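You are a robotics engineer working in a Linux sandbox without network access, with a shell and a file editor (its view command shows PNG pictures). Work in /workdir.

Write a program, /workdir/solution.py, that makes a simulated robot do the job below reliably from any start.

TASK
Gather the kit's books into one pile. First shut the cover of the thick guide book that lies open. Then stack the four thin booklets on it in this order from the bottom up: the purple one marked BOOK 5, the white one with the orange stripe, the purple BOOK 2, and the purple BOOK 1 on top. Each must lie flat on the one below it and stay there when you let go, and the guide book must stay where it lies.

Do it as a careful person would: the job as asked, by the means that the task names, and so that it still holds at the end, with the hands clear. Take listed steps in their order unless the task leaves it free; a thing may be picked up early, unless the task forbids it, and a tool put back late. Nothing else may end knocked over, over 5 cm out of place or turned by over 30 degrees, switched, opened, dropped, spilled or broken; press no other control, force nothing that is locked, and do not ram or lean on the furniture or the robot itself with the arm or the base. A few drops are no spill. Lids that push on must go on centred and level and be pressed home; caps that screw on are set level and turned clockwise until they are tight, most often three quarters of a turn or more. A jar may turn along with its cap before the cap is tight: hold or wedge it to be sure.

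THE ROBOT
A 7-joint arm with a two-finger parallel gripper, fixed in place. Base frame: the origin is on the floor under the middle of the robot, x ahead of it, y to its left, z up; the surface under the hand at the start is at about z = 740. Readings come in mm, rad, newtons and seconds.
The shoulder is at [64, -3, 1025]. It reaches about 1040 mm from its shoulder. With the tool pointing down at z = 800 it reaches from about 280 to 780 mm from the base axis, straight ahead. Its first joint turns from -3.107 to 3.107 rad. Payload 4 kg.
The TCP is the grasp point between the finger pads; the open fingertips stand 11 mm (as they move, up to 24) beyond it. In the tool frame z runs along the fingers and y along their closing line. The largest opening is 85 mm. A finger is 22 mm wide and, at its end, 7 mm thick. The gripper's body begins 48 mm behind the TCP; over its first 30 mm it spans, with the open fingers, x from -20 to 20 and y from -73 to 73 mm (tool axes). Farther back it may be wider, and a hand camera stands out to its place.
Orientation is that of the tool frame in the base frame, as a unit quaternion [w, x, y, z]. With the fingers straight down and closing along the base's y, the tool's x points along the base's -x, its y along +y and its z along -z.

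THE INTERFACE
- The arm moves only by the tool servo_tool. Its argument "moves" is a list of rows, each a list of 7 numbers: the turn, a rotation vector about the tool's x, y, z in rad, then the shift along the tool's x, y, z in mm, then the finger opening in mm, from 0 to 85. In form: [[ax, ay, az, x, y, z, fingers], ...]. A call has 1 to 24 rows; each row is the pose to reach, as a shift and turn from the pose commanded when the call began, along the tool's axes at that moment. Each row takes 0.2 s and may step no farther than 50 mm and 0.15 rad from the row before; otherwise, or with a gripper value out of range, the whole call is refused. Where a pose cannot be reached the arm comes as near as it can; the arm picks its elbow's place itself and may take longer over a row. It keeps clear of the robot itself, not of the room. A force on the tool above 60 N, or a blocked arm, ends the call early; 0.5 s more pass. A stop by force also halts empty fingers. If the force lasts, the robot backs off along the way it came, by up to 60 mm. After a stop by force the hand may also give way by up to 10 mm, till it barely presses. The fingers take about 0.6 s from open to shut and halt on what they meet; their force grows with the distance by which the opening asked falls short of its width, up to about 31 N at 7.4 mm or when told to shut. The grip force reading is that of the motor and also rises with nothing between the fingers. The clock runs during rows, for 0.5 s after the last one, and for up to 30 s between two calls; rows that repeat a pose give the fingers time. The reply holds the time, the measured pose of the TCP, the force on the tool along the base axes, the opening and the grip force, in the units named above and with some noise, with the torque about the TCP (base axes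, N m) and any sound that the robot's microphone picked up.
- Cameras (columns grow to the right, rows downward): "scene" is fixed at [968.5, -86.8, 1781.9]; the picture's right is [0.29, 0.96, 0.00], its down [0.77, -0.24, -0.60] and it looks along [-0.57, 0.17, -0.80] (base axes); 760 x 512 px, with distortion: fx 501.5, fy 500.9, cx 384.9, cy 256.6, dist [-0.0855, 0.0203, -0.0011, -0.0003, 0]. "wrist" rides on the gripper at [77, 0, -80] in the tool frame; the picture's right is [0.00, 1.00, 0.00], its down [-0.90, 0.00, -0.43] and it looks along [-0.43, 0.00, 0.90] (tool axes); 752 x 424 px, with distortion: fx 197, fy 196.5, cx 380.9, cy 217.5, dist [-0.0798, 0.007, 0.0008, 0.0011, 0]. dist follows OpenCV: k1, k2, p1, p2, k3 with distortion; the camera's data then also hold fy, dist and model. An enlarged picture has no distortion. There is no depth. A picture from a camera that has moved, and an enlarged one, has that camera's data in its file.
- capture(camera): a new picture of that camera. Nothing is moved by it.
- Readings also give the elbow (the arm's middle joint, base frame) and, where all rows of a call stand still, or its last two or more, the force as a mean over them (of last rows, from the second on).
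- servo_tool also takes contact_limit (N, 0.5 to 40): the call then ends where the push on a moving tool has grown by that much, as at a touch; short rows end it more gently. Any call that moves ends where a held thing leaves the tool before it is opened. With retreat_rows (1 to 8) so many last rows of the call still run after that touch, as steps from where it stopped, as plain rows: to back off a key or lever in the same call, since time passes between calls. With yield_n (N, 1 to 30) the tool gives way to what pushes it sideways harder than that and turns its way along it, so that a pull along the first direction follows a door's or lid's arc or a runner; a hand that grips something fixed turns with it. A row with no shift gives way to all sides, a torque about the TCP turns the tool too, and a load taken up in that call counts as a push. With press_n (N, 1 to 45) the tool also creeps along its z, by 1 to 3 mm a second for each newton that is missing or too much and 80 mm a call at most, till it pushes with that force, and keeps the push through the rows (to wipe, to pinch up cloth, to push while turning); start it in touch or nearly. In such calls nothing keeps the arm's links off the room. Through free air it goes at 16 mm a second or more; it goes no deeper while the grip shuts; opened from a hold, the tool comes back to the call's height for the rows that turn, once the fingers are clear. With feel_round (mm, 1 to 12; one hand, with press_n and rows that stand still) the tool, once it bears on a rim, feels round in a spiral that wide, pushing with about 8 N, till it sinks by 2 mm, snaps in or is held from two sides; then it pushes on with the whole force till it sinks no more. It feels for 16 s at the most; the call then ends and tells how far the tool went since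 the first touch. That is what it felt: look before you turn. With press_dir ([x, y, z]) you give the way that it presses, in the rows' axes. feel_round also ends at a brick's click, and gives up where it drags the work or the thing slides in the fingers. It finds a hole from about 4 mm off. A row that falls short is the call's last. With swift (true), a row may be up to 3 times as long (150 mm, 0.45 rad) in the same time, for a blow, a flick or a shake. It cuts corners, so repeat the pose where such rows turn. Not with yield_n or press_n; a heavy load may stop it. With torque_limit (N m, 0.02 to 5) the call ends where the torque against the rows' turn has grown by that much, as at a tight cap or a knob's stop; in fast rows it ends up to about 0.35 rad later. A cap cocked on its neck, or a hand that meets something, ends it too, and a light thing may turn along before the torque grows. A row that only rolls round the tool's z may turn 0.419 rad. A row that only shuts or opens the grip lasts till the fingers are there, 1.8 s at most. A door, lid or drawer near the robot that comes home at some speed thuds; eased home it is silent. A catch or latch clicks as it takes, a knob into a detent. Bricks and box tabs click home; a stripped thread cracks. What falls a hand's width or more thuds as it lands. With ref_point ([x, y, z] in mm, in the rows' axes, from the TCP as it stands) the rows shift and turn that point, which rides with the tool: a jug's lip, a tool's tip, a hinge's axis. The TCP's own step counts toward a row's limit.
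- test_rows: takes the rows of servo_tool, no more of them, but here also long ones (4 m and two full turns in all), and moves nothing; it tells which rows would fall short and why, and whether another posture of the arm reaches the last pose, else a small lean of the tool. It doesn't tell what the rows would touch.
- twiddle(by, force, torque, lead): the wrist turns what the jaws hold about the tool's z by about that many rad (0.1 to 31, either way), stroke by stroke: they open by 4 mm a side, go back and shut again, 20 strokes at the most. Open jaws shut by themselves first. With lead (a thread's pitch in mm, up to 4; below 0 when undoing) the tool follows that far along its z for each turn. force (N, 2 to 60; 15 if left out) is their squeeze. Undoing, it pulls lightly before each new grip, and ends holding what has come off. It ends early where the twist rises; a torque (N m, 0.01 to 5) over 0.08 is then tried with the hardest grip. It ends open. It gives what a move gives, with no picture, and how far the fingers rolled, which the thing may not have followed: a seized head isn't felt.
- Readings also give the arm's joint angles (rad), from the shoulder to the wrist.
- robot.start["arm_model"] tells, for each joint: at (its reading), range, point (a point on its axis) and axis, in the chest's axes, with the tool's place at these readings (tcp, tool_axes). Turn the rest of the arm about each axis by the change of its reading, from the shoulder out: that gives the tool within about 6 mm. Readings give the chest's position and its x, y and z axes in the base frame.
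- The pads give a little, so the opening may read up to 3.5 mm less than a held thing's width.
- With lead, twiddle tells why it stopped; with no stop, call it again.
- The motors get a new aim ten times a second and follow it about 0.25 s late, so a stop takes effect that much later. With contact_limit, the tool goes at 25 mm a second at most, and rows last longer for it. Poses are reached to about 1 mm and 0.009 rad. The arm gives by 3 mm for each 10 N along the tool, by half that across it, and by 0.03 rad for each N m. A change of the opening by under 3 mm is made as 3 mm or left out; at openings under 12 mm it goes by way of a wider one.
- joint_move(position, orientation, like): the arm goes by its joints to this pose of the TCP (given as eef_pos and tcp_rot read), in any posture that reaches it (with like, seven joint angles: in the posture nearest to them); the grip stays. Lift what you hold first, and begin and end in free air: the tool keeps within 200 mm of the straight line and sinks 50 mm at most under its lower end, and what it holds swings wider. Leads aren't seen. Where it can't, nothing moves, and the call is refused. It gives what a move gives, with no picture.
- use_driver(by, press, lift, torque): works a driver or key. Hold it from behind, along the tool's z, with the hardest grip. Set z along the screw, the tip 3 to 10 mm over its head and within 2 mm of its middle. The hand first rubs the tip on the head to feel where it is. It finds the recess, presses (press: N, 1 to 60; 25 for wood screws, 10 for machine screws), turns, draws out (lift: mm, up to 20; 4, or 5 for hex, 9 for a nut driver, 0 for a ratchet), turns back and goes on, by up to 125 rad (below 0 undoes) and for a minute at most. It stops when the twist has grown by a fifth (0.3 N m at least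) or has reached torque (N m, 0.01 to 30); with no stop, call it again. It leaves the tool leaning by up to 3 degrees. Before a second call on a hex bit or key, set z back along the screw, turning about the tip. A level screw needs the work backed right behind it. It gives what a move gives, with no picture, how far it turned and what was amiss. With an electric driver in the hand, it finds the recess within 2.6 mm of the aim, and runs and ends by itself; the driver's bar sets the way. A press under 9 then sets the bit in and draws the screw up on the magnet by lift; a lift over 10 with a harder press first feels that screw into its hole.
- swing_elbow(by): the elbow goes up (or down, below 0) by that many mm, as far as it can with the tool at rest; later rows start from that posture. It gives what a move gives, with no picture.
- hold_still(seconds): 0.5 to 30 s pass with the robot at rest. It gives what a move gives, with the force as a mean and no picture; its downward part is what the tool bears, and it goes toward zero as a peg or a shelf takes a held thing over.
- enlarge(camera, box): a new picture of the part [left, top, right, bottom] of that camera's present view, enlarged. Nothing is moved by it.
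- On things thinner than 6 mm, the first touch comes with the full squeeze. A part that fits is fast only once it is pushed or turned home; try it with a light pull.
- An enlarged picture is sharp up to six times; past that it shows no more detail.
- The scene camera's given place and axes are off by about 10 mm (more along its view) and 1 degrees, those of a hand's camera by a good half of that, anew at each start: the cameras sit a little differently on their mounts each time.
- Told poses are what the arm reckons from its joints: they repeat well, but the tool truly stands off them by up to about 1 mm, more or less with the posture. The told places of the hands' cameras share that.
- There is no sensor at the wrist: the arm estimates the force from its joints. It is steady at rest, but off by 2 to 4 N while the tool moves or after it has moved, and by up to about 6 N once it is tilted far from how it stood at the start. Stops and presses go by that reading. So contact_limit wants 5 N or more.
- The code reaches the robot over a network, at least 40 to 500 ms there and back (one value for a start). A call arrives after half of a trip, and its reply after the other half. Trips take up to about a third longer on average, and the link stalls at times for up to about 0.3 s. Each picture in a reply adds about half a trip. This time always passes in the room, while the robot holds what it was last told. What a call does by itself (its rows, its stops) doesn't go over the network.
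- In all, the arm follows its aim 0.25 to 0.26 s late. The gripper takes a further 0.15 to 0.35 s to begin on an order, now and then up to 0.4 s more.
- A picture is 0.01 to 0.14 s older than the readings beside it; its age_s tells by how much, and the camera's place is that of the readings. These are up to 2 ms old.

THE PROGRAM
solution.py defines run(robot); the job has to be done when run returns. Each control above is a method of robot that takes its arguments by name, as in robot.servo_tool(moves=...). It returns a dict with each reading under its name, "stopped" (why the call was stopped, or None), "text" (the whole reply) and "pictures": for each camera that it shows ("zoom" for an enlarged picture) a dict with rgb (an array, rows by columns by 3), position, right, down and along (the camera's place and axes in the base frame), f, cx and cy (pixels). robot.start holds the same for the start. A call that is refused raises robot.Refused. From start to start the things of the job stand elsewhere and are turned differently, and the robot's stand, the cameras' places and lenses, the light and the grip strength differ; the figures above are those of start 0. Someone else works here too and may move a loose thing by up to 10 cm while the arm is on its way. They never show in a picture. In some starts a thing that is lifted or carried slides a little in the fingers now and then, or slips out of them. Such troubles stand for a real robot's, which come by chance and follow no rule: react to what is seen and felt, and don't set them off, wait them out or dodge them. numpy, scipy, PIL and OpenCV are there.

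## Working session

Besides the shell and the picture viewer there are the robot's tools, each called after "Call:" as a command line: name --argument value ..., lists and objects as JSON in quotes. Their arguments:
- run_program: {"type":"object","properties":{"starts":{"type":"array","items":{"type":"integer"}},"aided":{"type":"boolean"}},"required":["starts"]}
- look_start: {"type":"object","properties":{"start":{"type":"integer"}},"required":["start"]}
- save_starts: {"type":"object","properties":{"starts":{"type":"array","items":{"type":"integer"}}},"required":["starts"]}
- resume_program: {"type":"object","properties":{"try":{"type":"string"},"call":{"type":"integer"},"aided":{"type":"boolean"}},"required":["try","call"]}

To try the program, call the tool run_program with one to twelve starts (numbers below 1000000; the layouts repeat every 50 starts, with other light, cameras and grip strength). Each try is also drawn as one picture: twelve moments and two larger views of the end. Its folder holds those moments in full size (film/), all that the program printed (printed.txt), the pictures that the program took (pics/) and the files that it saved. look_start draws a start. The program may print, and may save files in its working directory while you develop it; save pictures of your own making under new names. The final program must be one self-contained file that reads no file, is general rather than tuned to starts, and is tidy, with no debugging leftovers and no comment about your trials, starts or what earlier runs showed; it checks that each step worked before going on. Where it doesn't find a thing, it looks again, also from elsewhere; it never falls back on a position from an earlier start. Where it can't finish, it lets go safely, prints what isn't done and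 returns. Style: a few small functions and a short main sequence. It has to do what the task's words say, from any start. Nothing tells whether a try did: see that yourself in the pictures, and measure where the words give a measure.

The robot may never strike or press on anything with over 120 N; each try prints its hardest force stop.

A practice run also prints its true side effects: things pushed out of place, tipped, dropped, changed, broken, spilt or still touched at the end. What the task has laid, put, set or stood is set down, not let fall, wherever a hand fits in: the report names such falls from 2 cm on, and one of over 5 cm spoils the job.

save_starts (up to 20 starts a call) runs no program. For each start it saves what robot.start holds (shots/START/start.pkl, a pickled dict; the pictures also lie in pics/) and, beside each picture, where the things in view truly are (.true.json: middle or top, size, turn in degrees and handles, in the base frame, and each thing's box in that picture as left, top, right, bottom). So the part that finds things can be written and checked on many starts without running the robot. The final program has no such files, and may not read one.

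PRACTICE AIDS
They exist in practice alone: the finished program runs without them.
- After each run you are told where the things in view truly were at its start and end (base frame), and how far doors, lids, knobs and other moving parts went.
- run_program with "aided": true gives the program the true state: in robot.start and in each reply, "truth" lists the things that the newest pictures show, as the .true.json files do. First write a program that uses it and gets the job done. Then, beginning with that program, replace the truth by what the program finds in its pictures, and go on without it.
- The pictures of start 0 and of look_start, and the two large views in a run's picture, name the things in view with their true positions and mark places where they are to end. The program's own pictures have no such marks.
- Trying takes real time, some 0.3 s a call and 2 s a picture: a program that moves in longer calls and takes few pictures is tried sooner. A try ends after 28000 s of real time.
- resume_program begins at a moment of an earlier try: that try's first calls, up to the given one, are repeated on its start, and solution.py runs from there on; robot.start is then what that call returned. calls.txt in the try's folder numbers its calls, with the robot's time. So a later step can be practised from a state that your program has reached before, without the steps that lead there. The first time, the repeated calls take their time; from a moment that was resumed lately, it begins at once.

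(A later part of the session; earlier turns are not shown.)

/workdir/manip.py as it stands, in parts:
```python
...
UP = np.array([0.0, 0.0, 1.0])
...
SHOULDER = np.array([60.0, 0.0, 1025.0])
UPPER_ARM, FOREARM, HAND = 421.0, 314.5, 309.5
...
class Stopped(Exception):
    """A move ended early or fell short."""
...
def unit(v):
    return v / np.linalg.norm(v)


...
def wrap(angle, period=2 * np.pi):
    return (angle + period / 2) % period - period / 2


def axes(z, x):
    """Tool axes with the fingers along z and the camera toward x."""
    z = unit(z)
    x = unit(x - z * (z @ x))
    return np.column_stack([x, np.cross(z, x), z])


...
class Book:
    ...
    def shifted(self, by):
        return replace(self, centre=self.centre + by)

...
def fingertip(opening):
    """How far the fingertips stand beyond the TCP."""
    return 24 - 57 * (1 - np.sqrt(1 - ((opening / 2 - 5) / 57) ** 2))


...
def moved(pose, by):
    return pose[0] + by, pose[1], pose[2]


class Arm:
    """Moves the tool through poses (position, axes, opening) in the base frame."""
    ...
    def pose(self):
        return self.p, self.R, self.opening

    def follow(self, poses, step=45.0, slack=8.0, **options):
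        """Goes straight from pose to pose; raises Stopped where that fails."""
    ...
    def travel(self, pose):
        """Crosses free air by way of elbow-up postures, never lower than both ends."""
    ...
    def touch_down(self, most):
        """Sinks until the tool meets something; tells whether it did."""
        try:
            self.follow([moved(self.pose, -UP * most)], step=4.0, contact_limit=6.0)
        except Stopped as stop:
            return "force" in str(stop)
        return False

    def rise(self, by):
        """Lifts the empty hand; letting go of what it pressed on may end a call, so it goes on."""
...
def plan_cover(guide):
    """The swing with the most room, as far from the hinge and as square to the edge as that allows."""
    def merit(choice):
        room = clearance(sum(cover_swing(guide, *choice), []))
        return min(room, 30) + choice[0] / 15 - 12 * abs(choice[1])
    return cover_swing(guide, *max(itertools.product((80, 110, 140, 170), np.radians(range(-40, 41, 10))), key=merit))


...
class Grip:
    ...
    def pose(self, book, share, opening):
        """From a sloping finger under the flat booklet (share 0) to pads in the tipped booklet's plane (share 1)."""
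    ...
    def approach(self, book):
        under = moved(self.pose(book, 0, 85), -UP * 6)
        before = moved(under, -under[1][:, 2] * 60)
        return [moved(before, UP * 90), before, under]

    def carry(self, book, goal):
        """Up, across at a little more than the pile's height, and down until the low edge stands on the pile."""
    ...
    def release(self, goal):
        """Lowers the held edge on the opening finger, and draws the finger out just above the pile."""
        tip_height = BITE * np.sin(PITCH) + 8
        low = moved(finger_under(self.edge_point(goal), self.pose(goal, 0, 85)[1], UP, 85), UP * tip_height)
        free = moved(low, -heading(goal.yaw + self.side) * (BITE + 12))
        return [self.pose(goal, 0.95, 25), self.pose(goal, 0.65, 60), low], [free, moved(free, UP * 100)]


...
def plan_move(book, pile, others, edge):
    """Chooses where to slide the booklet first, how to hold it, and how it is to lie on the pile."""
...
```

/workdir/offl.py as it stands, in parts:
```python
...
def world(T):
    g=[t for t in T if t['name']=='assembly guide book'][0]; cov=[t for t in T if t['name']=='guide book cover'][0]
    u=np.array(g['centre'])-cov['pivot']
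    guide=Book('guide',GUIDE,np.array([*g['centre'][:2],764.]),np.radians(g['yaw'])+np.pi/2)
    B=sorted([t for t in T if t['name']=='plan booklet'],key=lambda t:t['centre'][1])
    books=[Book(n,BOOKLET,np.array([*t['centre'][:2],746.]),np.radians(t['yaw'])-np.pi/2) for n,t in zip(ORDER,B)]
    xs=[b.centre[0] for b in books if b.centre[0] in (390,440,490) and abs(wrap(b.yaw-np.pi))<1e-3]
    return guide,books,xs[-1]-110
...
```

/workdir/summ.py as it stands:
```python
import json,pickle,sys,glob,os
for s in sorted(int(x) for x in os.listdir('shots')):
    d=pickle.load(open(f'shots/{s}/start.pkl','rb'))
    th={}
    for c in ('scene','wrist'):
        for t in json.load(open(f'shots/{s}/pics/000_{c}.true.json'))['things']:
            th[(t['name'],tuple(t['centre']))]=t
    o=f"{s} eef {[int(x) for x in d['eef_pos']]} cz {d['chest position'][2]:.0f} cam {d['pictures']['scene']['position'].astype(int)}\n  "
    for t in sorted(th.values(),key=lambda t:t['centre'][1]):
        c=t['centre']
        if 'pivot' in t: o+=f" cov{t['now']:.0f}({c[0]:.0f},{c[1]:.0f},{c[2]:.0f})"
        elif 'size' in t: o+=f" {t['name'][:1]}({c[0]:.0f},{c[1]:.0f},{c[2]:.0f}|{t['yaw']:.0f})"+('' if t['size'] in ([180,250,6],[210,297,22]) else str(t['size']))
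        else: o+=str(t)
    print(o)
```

```bash
cd /workdir; cat lib.py; cat offl.py; cat base.py; cat solution.py
```

```text
import pickle,json,numpy as np,cv2
def load(s): return pickle.load(open(f'/workdir/shots/{s}/start.pkl','rb'))
def truth(s):
    th={}
    for c in ('scene','wrist'):
        for t in json.load(open(f'/workdir/shots/{s}/pics/000_{c}.true.json'))['things']:
            th[(t['name'],tuple(t['centre']))]=t
    return list(th.values())
def project(p,P):
    d=np.asarray(P,float)-p['position']
    z=d@np.asarray(p['along']); x=d@np.asarray(p['right'])/z; y=d@np.asarray(p['down'])/z
    k1,k2,p1,p2,k3=p.get('dist',np.zeros(5)); r=x*x+y*y; g=1+k1*r+k2*r*r+k3*r**3
    u=x*g+2*p1*x*y+p2*(r+2*x*x); v=y*g+p1*(r+2*y*y)+2*p2*x*y
    return np.stack([u*p['f']+p['cx'],v*p.get('fy',p['f'])+p['cy']],-1),z
def top(p,z,x0,x1,y0,y1,s=1.0):
    X,Y=np.meshgrid(np.arange(x0,x1,s),np.arange(y0,y1,s),indexing='ij')
    uv,d=project(p,np.stack([X,Y,X*0+z],-1)); uv[d<=0]=-100
    return cv2.remap(p['rgb'],uv[...,0].astype('f4'),uv[...,1].astype('f4'),cv2.INTER_CUBIC)
def grid(im,x0,y0,s,step=100):
    im=np.ascontiguousarray(im); h,w=im.shape[:2]; o=im.copy()
    for x in range(int(np.ceil(x0/step)*step),int(x0+h*s),step):
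        r=int((x-x0)/s); cv2.line(o,(0,r),(w,r),(0,255,0),1); cv2.putText(im,str(x),(0,r-2),0,.4,(255,255,0));cv2.putText(o,str(x),(0,r-2),0,.4,(255,255,0))
    for y in range(int(np.ceil(y0/step)*step),int(y0+w*s),step):
        c=int((y-y0)/s); cv2.line(o,(c,0),(c,h),(0,255,0),1); cv2.putText(im,str(y),(c+2,10),0,.4,(255,255,0));cv2.putText(o,str(y),(c+2,10),0,.4,(255,255,0))
    return cv2.addWeighted(im,.65,o,.35,0)
def save(n,im): cv2.imwrite(n,np.ascontiguousarray(im[:,:,::-1]))
import time,sys
from manip import *
import lib
def world(T):
    g=[t for t in T if t['name']=='assembly guide book'][0]; cov=[t for t in T if t['name']=='guide book cover'][0]
    u=np.array(g['centre'])-cov['pivot']
    guide=Book('guide',GUIDE,np.array([*g['centre'][:2],764.]),np.radians(g['yaw'])+np.pi/2)
    B=sorted([t for t in T if t['name']=='plan booklet'],key=lambda t:t['centre'][1])
    books=[Book(n,BOOKLET,np.array([*t['centre'][:2],746.]),np.radians(t['yaw'])-np.pi/2) for n,t in zip(ORDER,B)]
    xs=[b.centre[0] for b in books if b.centre[0] in (390,440,490) and abs(wrap(b.yaw-np.pi))<1e-3]
    return guide,books,xs[-1]-110
if __name__=='__main__':
  for s in range(40):
    guide,books,edge=world(lib.truth(s))
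    t0=time.time()
    def merit(choice):
        room = clearance(sum(cover_swing(guide, *choice), []))
        return min(room, 30) + choice[0] / 15 - 12 * abs(choice[1])
    ch=max(itertools.product((80, 110, 140, 170), np.radians(range(-40, 41, 10))), key=merit)
    o=f'{s} e{edge:.0f} cov r{ch[0]} sk{np.degrees(ch[1]):.0f} m{clearance(sum(cover_swing(guide,*ch),[])):.0f} |'
    pile=guide
    for i,b in enumerate(books):
        try:
            sh,g,goal=plan_move(b,pile,books[i+1:],edge); th=b.shifted(sh)
            room = clearance([*g.approach(th), *g.carry(th, goal), *sum(g.release(goal), [])])
            o+=f" y{th.centre[1]:.0f}({sh[1]:.0f}) s{g.along:.0f} g{np.degrees(g.slant):.0f} t{np.degrees(goal.yaw-b.yaw):.0f}{'X' if abs(wrap(goal.yaw - pile.yaw, np.pi)) > 1 else ''} m{room:.0f} |"
        except Stuck: o+=' NONE |'
        pile=pile.shifted(UP*6)
    print(o,'%.0fs'%(time.time()-t0),flush=True)
import numpy as np, cv2, pickle
from scipy.spatial.transform import Rotation as Rot
UP=np.array([0,0,1.])
def rz(a): return Rot.from_rotvec([0,0,a]).as_matrix()
def rv(v): return Rot.from_rotvec(v).as_matrix()
DOWN=np.diag([-1.,1,-1])
class Arm:
    def __init__(s,robot):
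        s.robot=robot; s.take(robot.start); s.opening=85. if s.r['width']>80 else s.r['width']
    def take(s,r):
        s.r=r; s.p=np.array(r['eef_pos'],float); s.R=Rot.from_quat(r['tcp_rot'],scalar_first=True).as_matrix(); s.F=np.array(r['wrist_force']); return r
    def rows(s,way,step=40,turn=.12):
        out=[]; p,R,w=s.p,s.R,s.opening
        for q,Q,v in way:
            q=np.asarray(q,float); d=Rot.from_matrix(R.T@Q).as_rotvec()
            n=max(1,int(np.ceil(max(np.linalg.norm(q-p)/step,np.linalg.norm(d)/turn))))
            out+=[(p+(q-p)*t,R@rv(d*t),w+(v-w)*t) for t in np.arange(1,n+1)/n]
            p,R,w=q,Q,v
        return out
    def rel(s,rows): return [[*map(float,Rot.from_matrix(s.R.T@Q).as_rotvec()),*map(float,s.R.T@(q-s.p)),float(w)] for q,Q,w in rows]
    def follow(s,way,step=40,turn=.12,**kw):
        rows=s.rows(way,step,turn)
        for i in range(0,len(rows),24):
            s.take(s.robot.servo_tool(moves=s.rel(rows[i:i+24]),**kw)); s.opening=rows[i:i+24][-1][2]
            if s.r['stopped']: break
        e=np.linalg.norm(s.p-rows[-1][0])
        print('->',np.round(s.p,1),'err %.1f'%e,'ang %.3f'%np.linalg.norm(Rot.from_matrix(s.R.T@rows[-1][1]).as_rotvec()),'F',s.F,'w',s.r['width'],s.r['grip_force'],'q',s.r['joint angles'],s.r['stopped'])
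        return not s.r['stopped']
    def go(s,p=None,R=None,w=None,**kw):
        return s.follow([(s.p if p is None else p,s.R if R is None else R,s.opening if w is None else w)],**kw)
def things(arm,cam='scene'):
    r=arm.robot.capture(camera=cam)
    return r['truth']
def show(arm,cam='scene'):
    T=things(arm,cam)
    print('   TRUE',[ (t['name'][:5],t['centre'],t.get('yaw',t.get('now')),t.get('tilt')) for t in T if 'book' in t['name']])
    return T
def unit(v): v=np.asarray(v,float); return v/np.linalg.norm(v)
def frame(z,x):
    z=unit(z); x=unit(x-z*(z@x)); return np.column_stack([x,np.cross(z,x),z])
def hd(a): return np.array([np.cos(a),np.sin(a),0])
def jump(s,p,R):
    w=np.asarray(p)-310*R[:,2]
    like=[float(np.arctan2(w[1],w[0]-60)),.6,0,2.0,0,1.6,0]
    s.take(s.robot.joint_move(position=[float(x) for x in p],orientation=[float(x) for x in Rot.from_matrix(R).as_quat(scalar_first=True)],like=like))
    print('=>',np.round(s.p,1),'err %.1f'%np.linalg.norm(s.p-p),'t',s.r['time'],'F',s.F,'q',s.r['joint angles'],s.r['stopped'])
Arm.jump=jump
def close_cover(a,cov,skew=0,r=120,th=np.radians(20)):
    H=np.array(cov['pivot']); u=H-np.array(cov['centre']); u[2]=0; u=unit(u)
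    ax=np.cross(UP,u)
    if ax@(np.array([60,0,0])-H)<0: ax=-ax
    z=rz(skew)@(-ax)*np.cos(th)-UP*np.sin(th)
    def pose(deg,w,off):
        b=np.radians(deg); d=u*np.cos(b)+UP*np.sin(b); m=-u*np.sin(b)+UP*np.cos(b)
        y=unit(m-z*(z@m)); x=np.cross(y,z)
        if x@d>0: x=-x
        C=H+ax*148.5+r*d
        return C+z*6+y*off,frame(z,x),w
    p,R,w=pose(175,85,-30)
    a.jump(p+ax*45+UP*120,R)
    a.go(p+ax*45,R,85); a.go(p,R,step=15)
    show(a)
    way=[]
    for deg in range(170,5,-5):
        w=np.interp(deg,[20,60,120,160],[85,25,25,85]); off=np.sign(90-deg)*max(w/2-12.5,0)
        way.append(pose(deg,w,off))
    for i in range(0,len(way),9):
        a.follow(way[i:i+9]); show(a)
    p,R,w=pose(6,85,42.5)
    a.go(p,R,85,step=5); show(a); print(a.r['text'])
    a.go(p+ax*40,step=5); print(a.r['text']); show(a)
    a.go(a.p+UP*120)
def ext(w): return 24-57*(1-np.sqrt(1-((w/2-5)/57)**2))
def down(az): return frame(-UP,hd(az))
def bk(a,near,cam='scene'):
    T=a.robot.capture(camera=cam)['truth']
    L=[t for t in T if t['name']=='plan booklet']
    t=min(L,key=lambda t:np.linalg.norm(np.array(t['centre'])[:len(near)]-near))
    print('   BOOK',t['centre'],t['yaw'],t['tilt'],t['foot_top_z'])
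    return np.array(t['centre']),np.radians(t['yaw'])
def facing(yaw):
    k=np.round(-yaw/(np.pi/2)); return yaw+k*np.pi/2,((90,125) if k%2==0 else (125,90))
def drag(a,c,to):
    a.jump([c[0],c[1],880],down(0)); a.go([c[0],c[1],780],w=0)
    c2,_=bk(a,c)
    a.go([c2[0],c2[1],780])
    a.go([c2[0],c2[1],760],contact_limit=6,step=5)
    a.go([to[0],to[1],a.p[2]],step=15,press_n=6)
    a.go(a.p+UP*8,step=4); a.go(a.p+UP*100,w=85)
def grip_pose(c,az,D,z0,s,gam,al,be,w,dt=30,back=0):
    n=hd(az); e=np.cross(UP,n); far=np.array([c[0],c[1],z0])+n*D
    T=rv(e*al); z=T@hd(az+gam); N=T@UP
    x=np.cross(N,z)*np.sign(gam)
    tip=far+rv(e*be)@(-2*D*n)+T@n*dt+e*s
    return tip-z*ext(w)+N*w/2-hd(az+gam)*back,frame(z,x),w
SH=np.array([60,0,1025.]); U,FO,HAND=421,314.5,309.5
def posture(p,R):
    w=p-HAND*R[:,2]-SH; d=np.linalg.norm(w)
    j1=np.arctan2(w[1],w[0]); j4=np.arccos(np.clip((d*d-U*U-FO*FO)/(2*U*FO),-1,1))
    j2=np.arccos(w[2]/d)-np.arctan2(FO*np.sin(j4),U+FO*np.cos(j4))
    fore=Rot.from_euler('ZY',[j1,j2+j4]).as_matrix()
    return np.array([j1,j2,j4,*Rot.from_matrix(fore.T@R@rz(np.pi)).as_euler('ZYZ')])
def tool_pose(q):
    up=Rot.from_euler('ZY',[q[0],q[1]]).as_matrix(); fore=Rot.from_euler('ZY',[q[0],q[1]+q[2]]).as_matrix()
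    R=fore@Rot.from_euler('ZYZ',q[3:]).as_matrix()@rz(np.pi)
    return SH+U*up[:,2]+FO*fore[:,2]+HAND*R[:,2],R
def travel(s,p,R,w=None):
    p=np.asarray(p,float)
    q0,q1=posture(s.p,s.R),posture(p,R)
    j7=-s.r['joint angles'][6]
    q0[5]+=2*np.pi*np.round((j7-q0[5])/(2*np.pi))
    way=[]
    for t in np.linspace(0,1,max(2,int(np.abs(q1-q0).max()/.085)+2))[1:]:
        P,Q=tool_pose(q0+(q1-q0)*t); P[2]=max(P[2],min(p[2],s.p[2]))
        way.append((P,Q,s.opening if w is None else w))
    print('   nominal',np.round(q0,2),np.round(q1,2))
    return s.follow(way,step=48,turn=.14)
Arm.jump=travel
import sys; sys.path.insert(0,'/workdir')
from base import *
import lib
def run(robot):
    a=Arm(robot)
    sc=robot.start['pictures']['scene']
    p=np.array([520,-100,1000.])
    v=unit(p+UP*90-sc['position'])
    z=unit(-UP-v*(v@-UP)); z=unit(z)
    side=np.cross(z,v)
    out=[]
    for x,w in ((side,85),(-v,85),(-v,6)):
        R=frame(z,x)
        a.jump(p,R,w); a.go(p,R,w)
        uv,d=lib.project(sc,a.p-100*z)
        r=robot.enlarge(camera='scene',box=[int(uv[0]-150),max(0,int(uv[1]-100)),int(uv[0]+150),int(uv[1]+100)])
        out.append((r['pictures']['zoom'],a.p,a.R,w))
    pickle.dump(out,open('hand.pkl','wb'))
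```

View /workdir/start0/pics/000_scene.png

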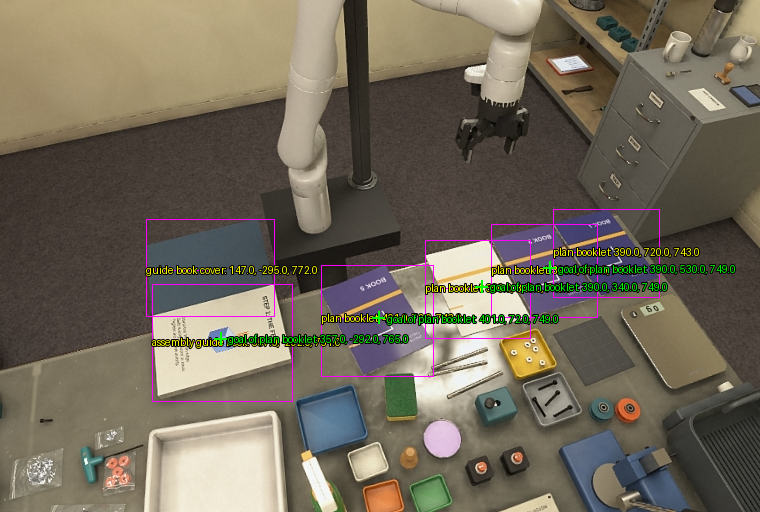

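```bash
cd /workdir; python summ.py | head -60; ls runs my
```

```text
0 eef [299, 349, 1104] cz 1025 cam [ 968  -86 1781]
   cov175(147,-295,772) a(357,-292,751|1) p(401,72,743|-81) p(390,340,743|-90) p(390,530,743|-90) p(390,720,743|-90)
1 eef [352, -131, 1201] cz 1025 cam [ 934 -693 1667]
   cov175(450,-480,772) a(450,-270,751|90) p(439,-29,743|-88) p(443,264,743|-98) p(440,480,743|-90) p(440,670,743|-90)
2 eef [270, 261, 1167] cz 1025 cam [1002  326 1852]
   a(466,-242,751|-1) cov175(256,-237,772) p(468,61,743|179) p(490,340,743|-90) p(490,530,743|-90) p(490,720,743|-90)
3 eef [348, 141, 1147] cz 1025 cam [1111  237 1886]
   cov175(450,-480,772) a(450,-270,751|90) p(469,0,743|-165) p(440,290,743|-90) p(440,480,743|-90) p(440,670,743|-90)
4 eef [346, -147, 1166] cz 1025 cam [ 918 -530 1861]
   cov175(500,-530,772) a(500,-320,751|90) p(490,-60,743|-90) p(487,202,743|-93) p(477,414,743|-91) p(490,620,743|-90)
5 eef [417, -77, 1082] cz 1025 cam [1344 -239 1575]
   cov175(450,-480,772) a(450,-270,751|90) cov-0(800,-190,920) f(670,-140,754|-90)[130.0, 120.0, 28.0] p(440,-10,743|-90){'name': 'sponge', 'centre': [665.0, 15.0, 756.0], 'corners': [[716.0, 33.0, 743.0], [629.0, 55.0, 743.0], [614.0, -3.0, 743.0], [701.0, -25.0, 757.0]], 'top_z': 772.0, 'box': [397, 244, 433, 285]} p(469,245,743|2) p(440,480,743|-90) p(440,670,743|-90)
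6 eef [418, -184, 1161] cz 1025 cam [ 762 -596 1858]
   cov175(450,-480,772) a(450,-270,751|90) p(440,-10,743|-90) p(451,257,743|95) p(440,480,743|-90) p(440,670,743|-90)
7 eef [355, 124, 1153] cz 1025 cam [1219  125 1655]
   cov175(277,-320,772) a(482,-276,751|12) p(494,33,743|-180) p(490,290,743|-90) p(490,480,743|-90) p(490,670,743|-90)
8 eef [291, 238, 1190] cz 1025 cam [1214  604 1678]
   cov175(500,-480,772) a(500,-270,751|90) p(509,25,743|19) p(490,290,743|-90) p(490,480,743|-90) p(490,670,743|-90)
9 eef [298, -228, 1184] cz 1025 cam [1238 -210 1774]
   cov175(500,-530,772) a(500,-320,751|90) p(478,-14,743|179) p(490,240,743|-90) p(490,430,743|-90) p(490,620,743|-90)
10 eef [376, 12, 1184] cz 1025 cam [ 711 -551 1893]
   cov175(400,-480,772) a(400,-270,751|90) p(390,-10,743|-90) p(401,242,743|90) p(390,480,743|-90) p(390,670,743|-90)
11 eef [391, -241, 1153] cz 1025 cam [ 899 -334 1942]
   cov175(450,-430,772) a(450,-220,751|90) p(437,15,743|-82) p(441,260,743|101) p(440,530,743|-90) p(440,720,743|-90)
12 eef [376, 263, 1172] cz 1025 cam [ 757  454 1944]
   cov175(197,-397,772) a(405,-367,751|8) p(371,-51,743|-171) p(394,198,743|88) p(390,430,743|-90) p(390,620,743|-90)
13 eef [333, -262, 1191] cz 1025 cam [ 797  459 1942]
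   a(377,-327,751|-1) cov175(167,-324,772) p(398,-34,743|-103) p(390,290,743|-90) p(390,480,743|-90) p(375,713,743|-88)
14 eef [376, 4, 1174] cz 1025 cam [ 974 -614 1755]
   cov175(500,-480,772) a(500,-270,751|90) p(529,1,743|-178) p(490,290,743|-90) p(490,480,743|-90) p(490,670,743|-90)
15 eef [414, -199, 1154] cz 1025 cam [1113 -466 1716]
   cov175(450,-480,772) a(450,-270,751|90) p(426,8,743|90) p(440,290,743|-90) p(440,480,743|-90) p(440,670,743|-90)
16 eef [311, -210, 1189] cz 1025 cam [ 835  934 1699]
   cov175(450,-430,772) a(450,-220,751|90) p(440,40,743|-90) p(481,296,743|176) p(440,530,743|-90) p(440,720,743|-90)
17 eef [415, -255, 1082] cz 1025 cam [ 803  796 1775]
   cov175(400,-480,772) a(400,-270,751|90) cov-0(750,-190,920) f(620,-140,754|-90)[130.0, 120.0, 28.0] p(399,5,743|-166) p(390,290,743|-90) p(390,480,743|-90) p(390,670,743|-90)
18 eef [446, 108, 1113] cz 1025 cam [ 923 -435 1850]
   cov175(400,-530,772) a(400,-320,751|90) p(390,-60,743|-90){'name': 'sponge', 'centre': [615.0, -35.0, 756.0], 'corners': [[666.0, -17.0, 743.0], [579.0, 5.0, 743.0], [564.0, -53.0, 743.0], [651.0, -75.0, 757.0]], 'top_z': 772.0, 'box': [308, 207, 340, 248]} s(587,111,745|162)[10.0, 10.0, 140.0] s(566,125,745|-55)[10.0, 10.0, 140.0] c(700,128,798|-90)[21.0, 21.0, 22.0] s(635,133,745|-5)[10.0, 10.0, 140.0] r(700,150,762|-90)[70.0, 60.0, 45.0] p(354,181,743|7) l(591,248,747|-76)[15.0, 13.0, 6.0] y(605,275,751|-90)[100.0, 100.0, 22.0] l(583,287,747|-36)[15.0, 13.0, 6.0] l(577,305,747|-53)[15.0, 13.0, 6.0] p(390,430,743|-90) p(411,637,743|86)
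19 eef [375, 31, 1149] cz 1025 cam [1165  283 1734]
   a(476,-354,751|-4) cov175(267,-341,772) p(501,-42,743|88) p(497,273,743|-85) p(490,480,743|-90) p(490,670,743|-90)
20 eef [345, 283, 1081] cz 1025 cam [1199   62 1825]
   cov175(450,-480,772) a(450,-270,751|90) p(461,16,743|-180) s(616,175,745|-55)[10.0, 10.0, 140.0] p(440,290,743|-90) l(641,298,747|-76)[15.0, 13.0, 6.0] l(633,337,747|-36)[15.0, 13.0, 6.0] l(627,355,747|-52)[15.0, 13.0, 6.0] p(440,480,743|-90) p(440,670,743|-90)
21 eef [354, -126, 1206] cz 1025 cam [ 826 -710 1698]
   cov175(400,-480,772) a(400,-270,751|90) p(396,-38,743|-99) p(390,290,743|-90) p(390,480,743|-90) p(390,670,743|-90)
22 eef [405, 124, 1134] cz 1025 cam [ 911  533 1911]
   cov175(500,-530,772) a(500,-320,751|90) p(496,-88,743|-98) p(490,240,743|-90) p(490,430,743|-90) p(490,620,743|-90)
23 eef [247, 283, 1199] cz 1025 cam [ 539 -769 1745]
   cov175(450,-430,772) a(450,-220,751|90) p(440,40,743|-90) p(451,280,743|-84) p(440,530,743|-90) p(440,720,743|-90)
24 eef [392, 239, 1170] cz 1025 cam [ 949  271 1909]
   cov175(243,-357,772) a(452,-342,751|4) p(474,-38,743|3) p(440,290,743|-90) p(440,480,743|-90) p(440,670,743|-90)
25 eef [359, 112, 1187] cz 1025 cam [ 858 -583 1798]
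   cov175(400,-430,772) a(400,-220,751|90) p(389,100,743|-86) p(390,340,743|-90) p(390,530,743|-90) p(390,720,743|-90)
26 eef [272, -260, 1203] cz 1025 cam [ 936  873 1633]
   cov175(450,-480,772) a(450,-270,751|90) p(440,-10,743|-90) p(440,228,743|78) p(440,480,743|-90) p(440,670,743|-90)
27 eef [376, 11, 1137] cz 1025 cam [ 973  735 1692]
   cov175(202,-223,772) a(412,-217,751|2) p(390,40,743|-90) p(397,284,743|-87) p(390,530,743|-90) p(393,753,743|96)
28 eef [375, 20, 1149] cz 1025 cam [1082  820 1609]
   cov175(500,-480,772) a(500,-270,751|90) p(528,16,743|-13) p(490,290,743|-90) p(490,480,743|-90) p(490,670,743|-90)
29 eef [308, -214, 1195] cz 1025 cam [ 621 -918 1768]
   a(490,-565,751|-12) cov175(285,-522,772) p(490,-260,743|-90) p(484,-12,743|-173) p(490,230,743|-90) p(490,420,743|-90)
my:
m1.png
m2.png
m3.png
t.png

runs:
004_start3
005_start0
005_start15
006_start15
007_start15
008_start15
009_start5
```

```bash
cd /workdir; cat > steps.py <<'EOF'
from manip import *


def pressing(point, opening=0.0):
    """The pose with the fingertips on this point, leaning outward only as far as the reach needs."""
    away = (point - SHOULDER) * [1, 1, 0]
    lean = np.arcsin(np.clip((np.linalg.norm(away) - 680) / (HAND + 24), 0, 0.7))
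    R = axes(unit(away) * np.sin(lean) - UP * np.cos(lean), unit(away))
    return point - R[:, 2] * fingertip(opening) + UP * 11 * np.sin(lean), R, opening


def slide(arm, book, shift):
    """Presses on the booklet's middle and draws it along the table."""
    arm.travel(pressing(book.centre + UP * 90))
    arm.follow([pressing(book.centre + UP * 10)])
    if not arm.touch_down(18):
        raise Stopped("nothing under the fingers")
    offset = arm.p - pressing(book.centre)[0]
    way = [moved(pressing(book.centre + shift * t), offset) for t in np.linspace(0, 1, int(np.linalg.norm(shift) / 18) + 2)[1:]]
    try:
        arm.follow(way, step=25.0, slack=12.0, press_n=6.0, press_dir=(arm.R.T @ -UP).tolist())
    finally:
        arm.rise(90)


def shut_cover(arm, guide):
    (hover, before, hooked), arc, (free, above) = plan_cover(guide)
    arm.travel(hover)
    arm.follow([before])
    arm.follow([hooked], step=12.0)
    arm.follow(arc, step=25.0)
    arm.follow([free], step=5.0)
    arm.follow([above])


def lift_over(arm, book, grip, goal, log=lambda s: None):
    hover, before, under = grip.approach(book)
    arm.travel(hover)
    arm.follow([before])
    arm.follow([under], step=12.0)
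    log('under')
    arm.follow([grip.pose(book, t, np.interp(t, [0, 0.5, 1], [85, 70, 25])) for t in np.linspace(0, 1, 11)], step=12.0)
    arm.follow([grip.pose(book, 1, 0)] * 4)
    log('held w %.1f f %.1f' % (arm.reply['width'], arm.reply['grip_force']))
    *across, down = grip.carry(book, goal)
    arm.follow(across[1:], step=30.0)
    log('over')
    arm.follow([down], step=6.0)
    log('down')
    lower, (free, above) = grip.release(goal)
    arm.follow([grip.pose(goal, 1, 20)] * 2)
    arm.follow(lower, step=10.0)
    log('low')
    arm.follow([free], step=6.0)
    arm.follow([above])
EOF
cat > solution.py <<'EOF'
import sys; sys.path.insert(0,'/workdir')
from steps import *
from offl import world
def T(robot): return robot.capture(camera='scene')['truth']
def fmt(t): return '(%.0f %.0f %.0f y%.1f t%s)'%(*t['centre'],t.get('yaw',t.get('now')),t.get('tilt'))
def near(robot,book):
    L=[t for t in T(robot) if t['name']=='plan booklet']
    return min(L,key=lambda t:np.linalg.norm((np.array(t['centre'])+UP*3-book.centre)*[1,1,4]))
def upd(robot,book):
    t=near(robot,book)
    return replace(book,centre=np.array(t['centre'])+UP*3,yaw=np.radians(t['yaw'])-np.pi/2)
def run(robot):
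    arm=Arm(robot)
    guide,books,edge=world(list({(t['name'],tuple(t['centre'])):t for t in robot.start['truth']}.values()))
    shut_cover(arm,guide)
    print('cover',[fmt(t) for t in T(robot) if 'guide' in t['name']],guide.centre)
    pile=guide
    for i,b in enumerate(books):
      for attempt in range(4):
        b=upd(robot,b)
        sh,g,goal=plan_move(b,pile,books[i+1:],edge)
        if sh.any() and (attempt==0 or abs(sh[0])>0):
            slide(arm,b,sh); want=b.shifted(sh); b=upd(robot,want)
            print(' slid',np.round(sh),'err',np.round(b.centre-want.centre),'%.1f'%np.degrees(wrap(b.yaw-want.yaw)))
            continue
        print(b.name,np.round(b.centre),'along %.0f slant %.0f turn %.0f'%(g.along,np.degrees(g.slant),np.degrees(goal.yaw-b.yaw)),sh)
        def log(s):
            if s.startswith('held'): print('  ',s)
        try: lift_over(arm,b,g,goal,log)
        except Stopped as e:
            print('STOP',e,arm.p); return
        n=upd(robot,goal); print('   laid',np.round(n.centre-goal.centre),'%.1f'%np.degrees(wrap(n.yaw-goal.yaw)),'t',arm.reply['time'],[fmt(t) for t in T(robot) if 'assembly' in t['name']])
        break
      pile=pile.shifted(UP*6)
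EOF
```

```text
(no output)
```

Call:
run_program --starts '[15]' --aided true

```text
start 15: the program ran to its end; ended at 131 s after 63 calls; force stops 0; side effects: none; picture: runs/010_start15/film.png
truly, at the start (base frame, mm): guide book cover middle [450.0, -480.0, 772.0], turned to 175.0 degrees (shut 0.0, open 175.0); plan booklet middle [426.0, 8.0, 743.0], turned 90.0 degrees; assembly guide book middle [450.0, -270.0, 751.0], turned 90.0 degrees; plan booklet middle [440.0, 290.0, 743.0], turned -90.0 degrees; plan booklet middle [440.0, 480.0, 743.0], turned -90.0 degrees; plan booklet middle [440.0, 670.0, 743.0], turned -90.0 degrees
truly, at the end (base frame, mm): guide book cover middle [450.0, -272.0, 763.0], turned to -0.0 degrees (shut 0.0, open 175.0); plan booklet middle [453.0, -269.0, 767.0], turned 90.0 degrees; assembly guide book middle [450.0, -272.0, 751.0], turned 90.0 degrees; plan booklet middle [410.0, 121.0, 743.0], turned -90.0 degrees; plan booklet middle [440.0, 480.0, 743.0], turned -90.0 degrees; plan booklet middle [440.0, 670.0, 743.0], turned -90.0 degrees; short steel rod middle [616.0, 175.0, 745.0], turned -55.0 degrees; short steel rod middle [637.0, 161.0, 745.0], turned 162.0 degrees
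truly, parts that move: guide book cover turns from 0 (shut) to 175 (open) degrees: 175 at the start, -0 to 175 on the way, -0 at the end; inner tension screw turns from 0 (shut) to 1080 (open) degrees: 0 at the start, 0 to 0 on the way, 0 at the end; inner tension plunger slides from 0 (shut) to 2 (open) mm: 0 at the start, 0 to 0 on the way, 0 at the end; plate cleaner spray trigger turns from 0 (shut) to 20 (open) degrees: -0 at the start, -0 to -0 on the way, -0 at the end
cover ['(450 -270 763 y-0.0 tNone)', '(450 -270 751 y90.0 t0)'] [ 450. -270.  764.]
 slid [ -9. -50.   0.] err [ 33. -35.   0.] 0.0
 slid [-33.   0.   0.] err [6. 0. 0.] 0.0
 slid [-6.  0.  0.] err [2. 0. 0.] 0.0
BOOK 5 [419. -77. 746.] along 0 slant 48 turn 0 [0. 0. 0.]
   held w 5.9 f 24.2
   laid [3. 1. 0.] 0.0 t 79.1 ['(450 -272 751 y90.0 t0)']
 slid [ -23. -350.    0.] err [ 7. 35.  0.] -22.0
 slid [-16. 150.   0.] err [ 2. -4.  0.] 22.0
white booklet [410. 121. 746.] along -29 slant 48 turn 0 [   0. -175.    0.]
STOP the arm fell short [214.9 107.5 857.9]
```

View /workdir/runs/010_start15/film.png

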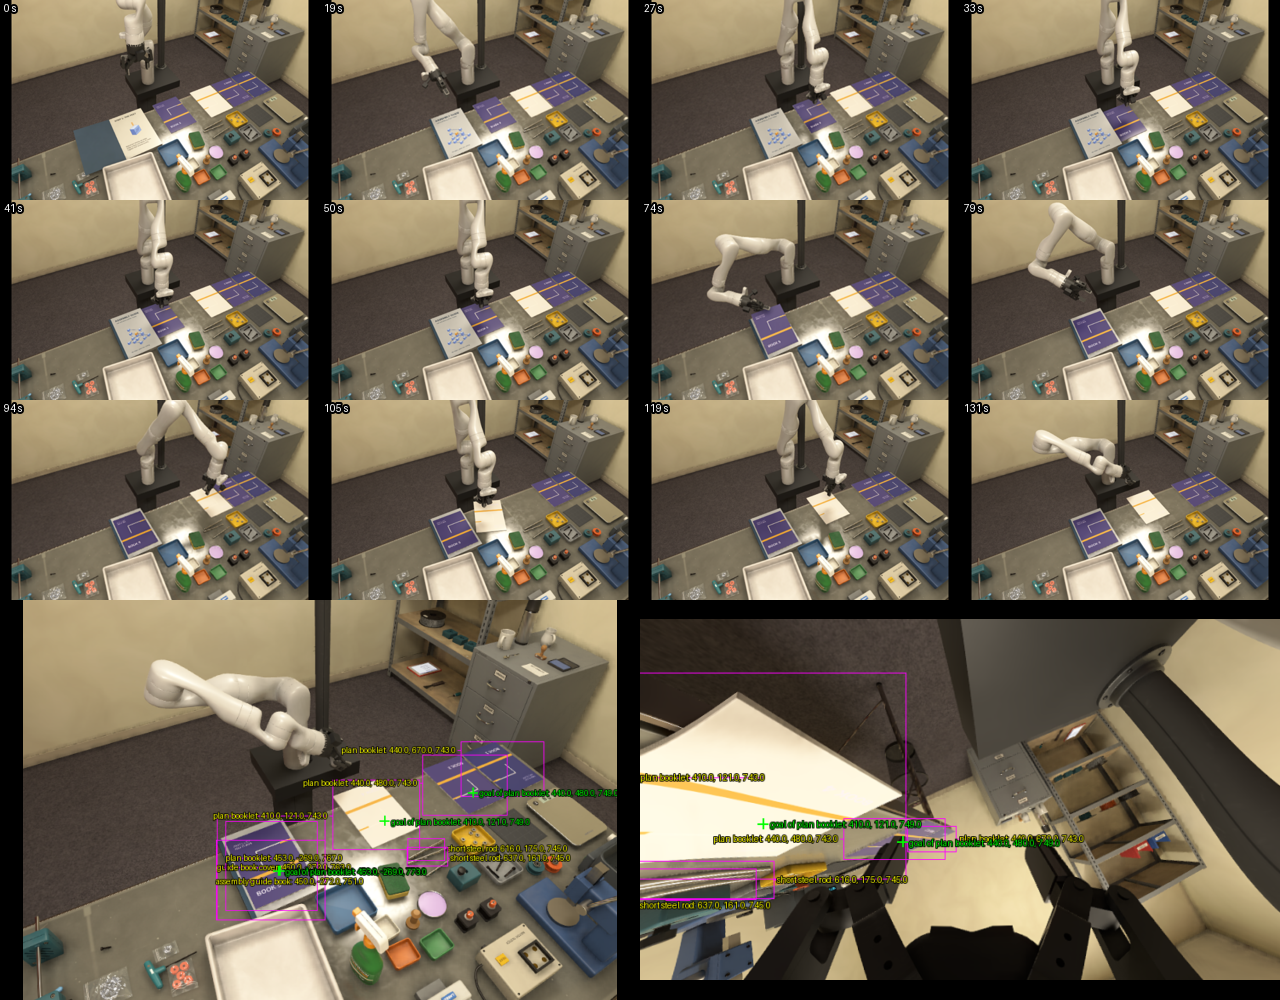

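```bash
cd /workdir; cut -c1-220 runs/010_start15/calls.txt
```

```text
1 4.5 s servo_tool
2 5.5 s servo_tool
3 7.0 s servo_tool
4 12.5 s servo_tool
5 15.1 s servo_tool
6 17.3 s servo_tool
7 18.6 s servo_tool
8 18.7 s capture
9 19.0 s capture
10 26.7 s servo_tool
11 27.8 s servo_tool
12 29.5 s servo_tool
13 30.8 s servo_tool
14 32.2 s servo_tool
15 32.4 s capture
16 32.6 s capture
17 35.8 s servo_tool
18 36.8 s servo_tool
19 38.5 s servo_tool
20 39.5 s servo_tool
21 41.0 s servo_tool
22 41.1 s capture
23 41.4 s capture
24 44.3 s servo_tool
25 45.3 s servo_tool
26 47.0 s servo_tool
27 47.8 s servo_tool
28 49.3 s servo_tool
29 49.4 s capture
30 49.6 s capture
31 56.2 s servo_tool
32 60.6 s servo_tool
33 61.9 s servo_tool
34 63.5 s servo_tool
35 66.4 s servo_tool
36 67.8 s servo_tool
37 71.3 s servo_tool
38 72.7 s servo_tool
39 73.8 s servo_tool
40 75.8 s servo_tool
41 77.9 s servo_tool
42 79.1 s servo_tool
43 79.2 s capture
44 79.5 s capture
45 79.7 s capture
46 88.5 s servo_tool
47 94.0 s servo_tool
48 95.6 s servo_tool
49 96.6 s servo_tool
50 98.3 s servo_tool
51 103.0 s servo_tool
52 104.5 s servo_tool
53 104.6 s capture
54 104.8 s capture
55 112.2 s servo_tool
56 113.2 s servo_tool
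57 114.9 s servo_tool
58 117.3 s servo_tool
59 118.8 s servo_tool
60 118.9 s capture
61 119.1 s capture
62 130.4 s servo_tool
63 131.3 s servo_tool
```

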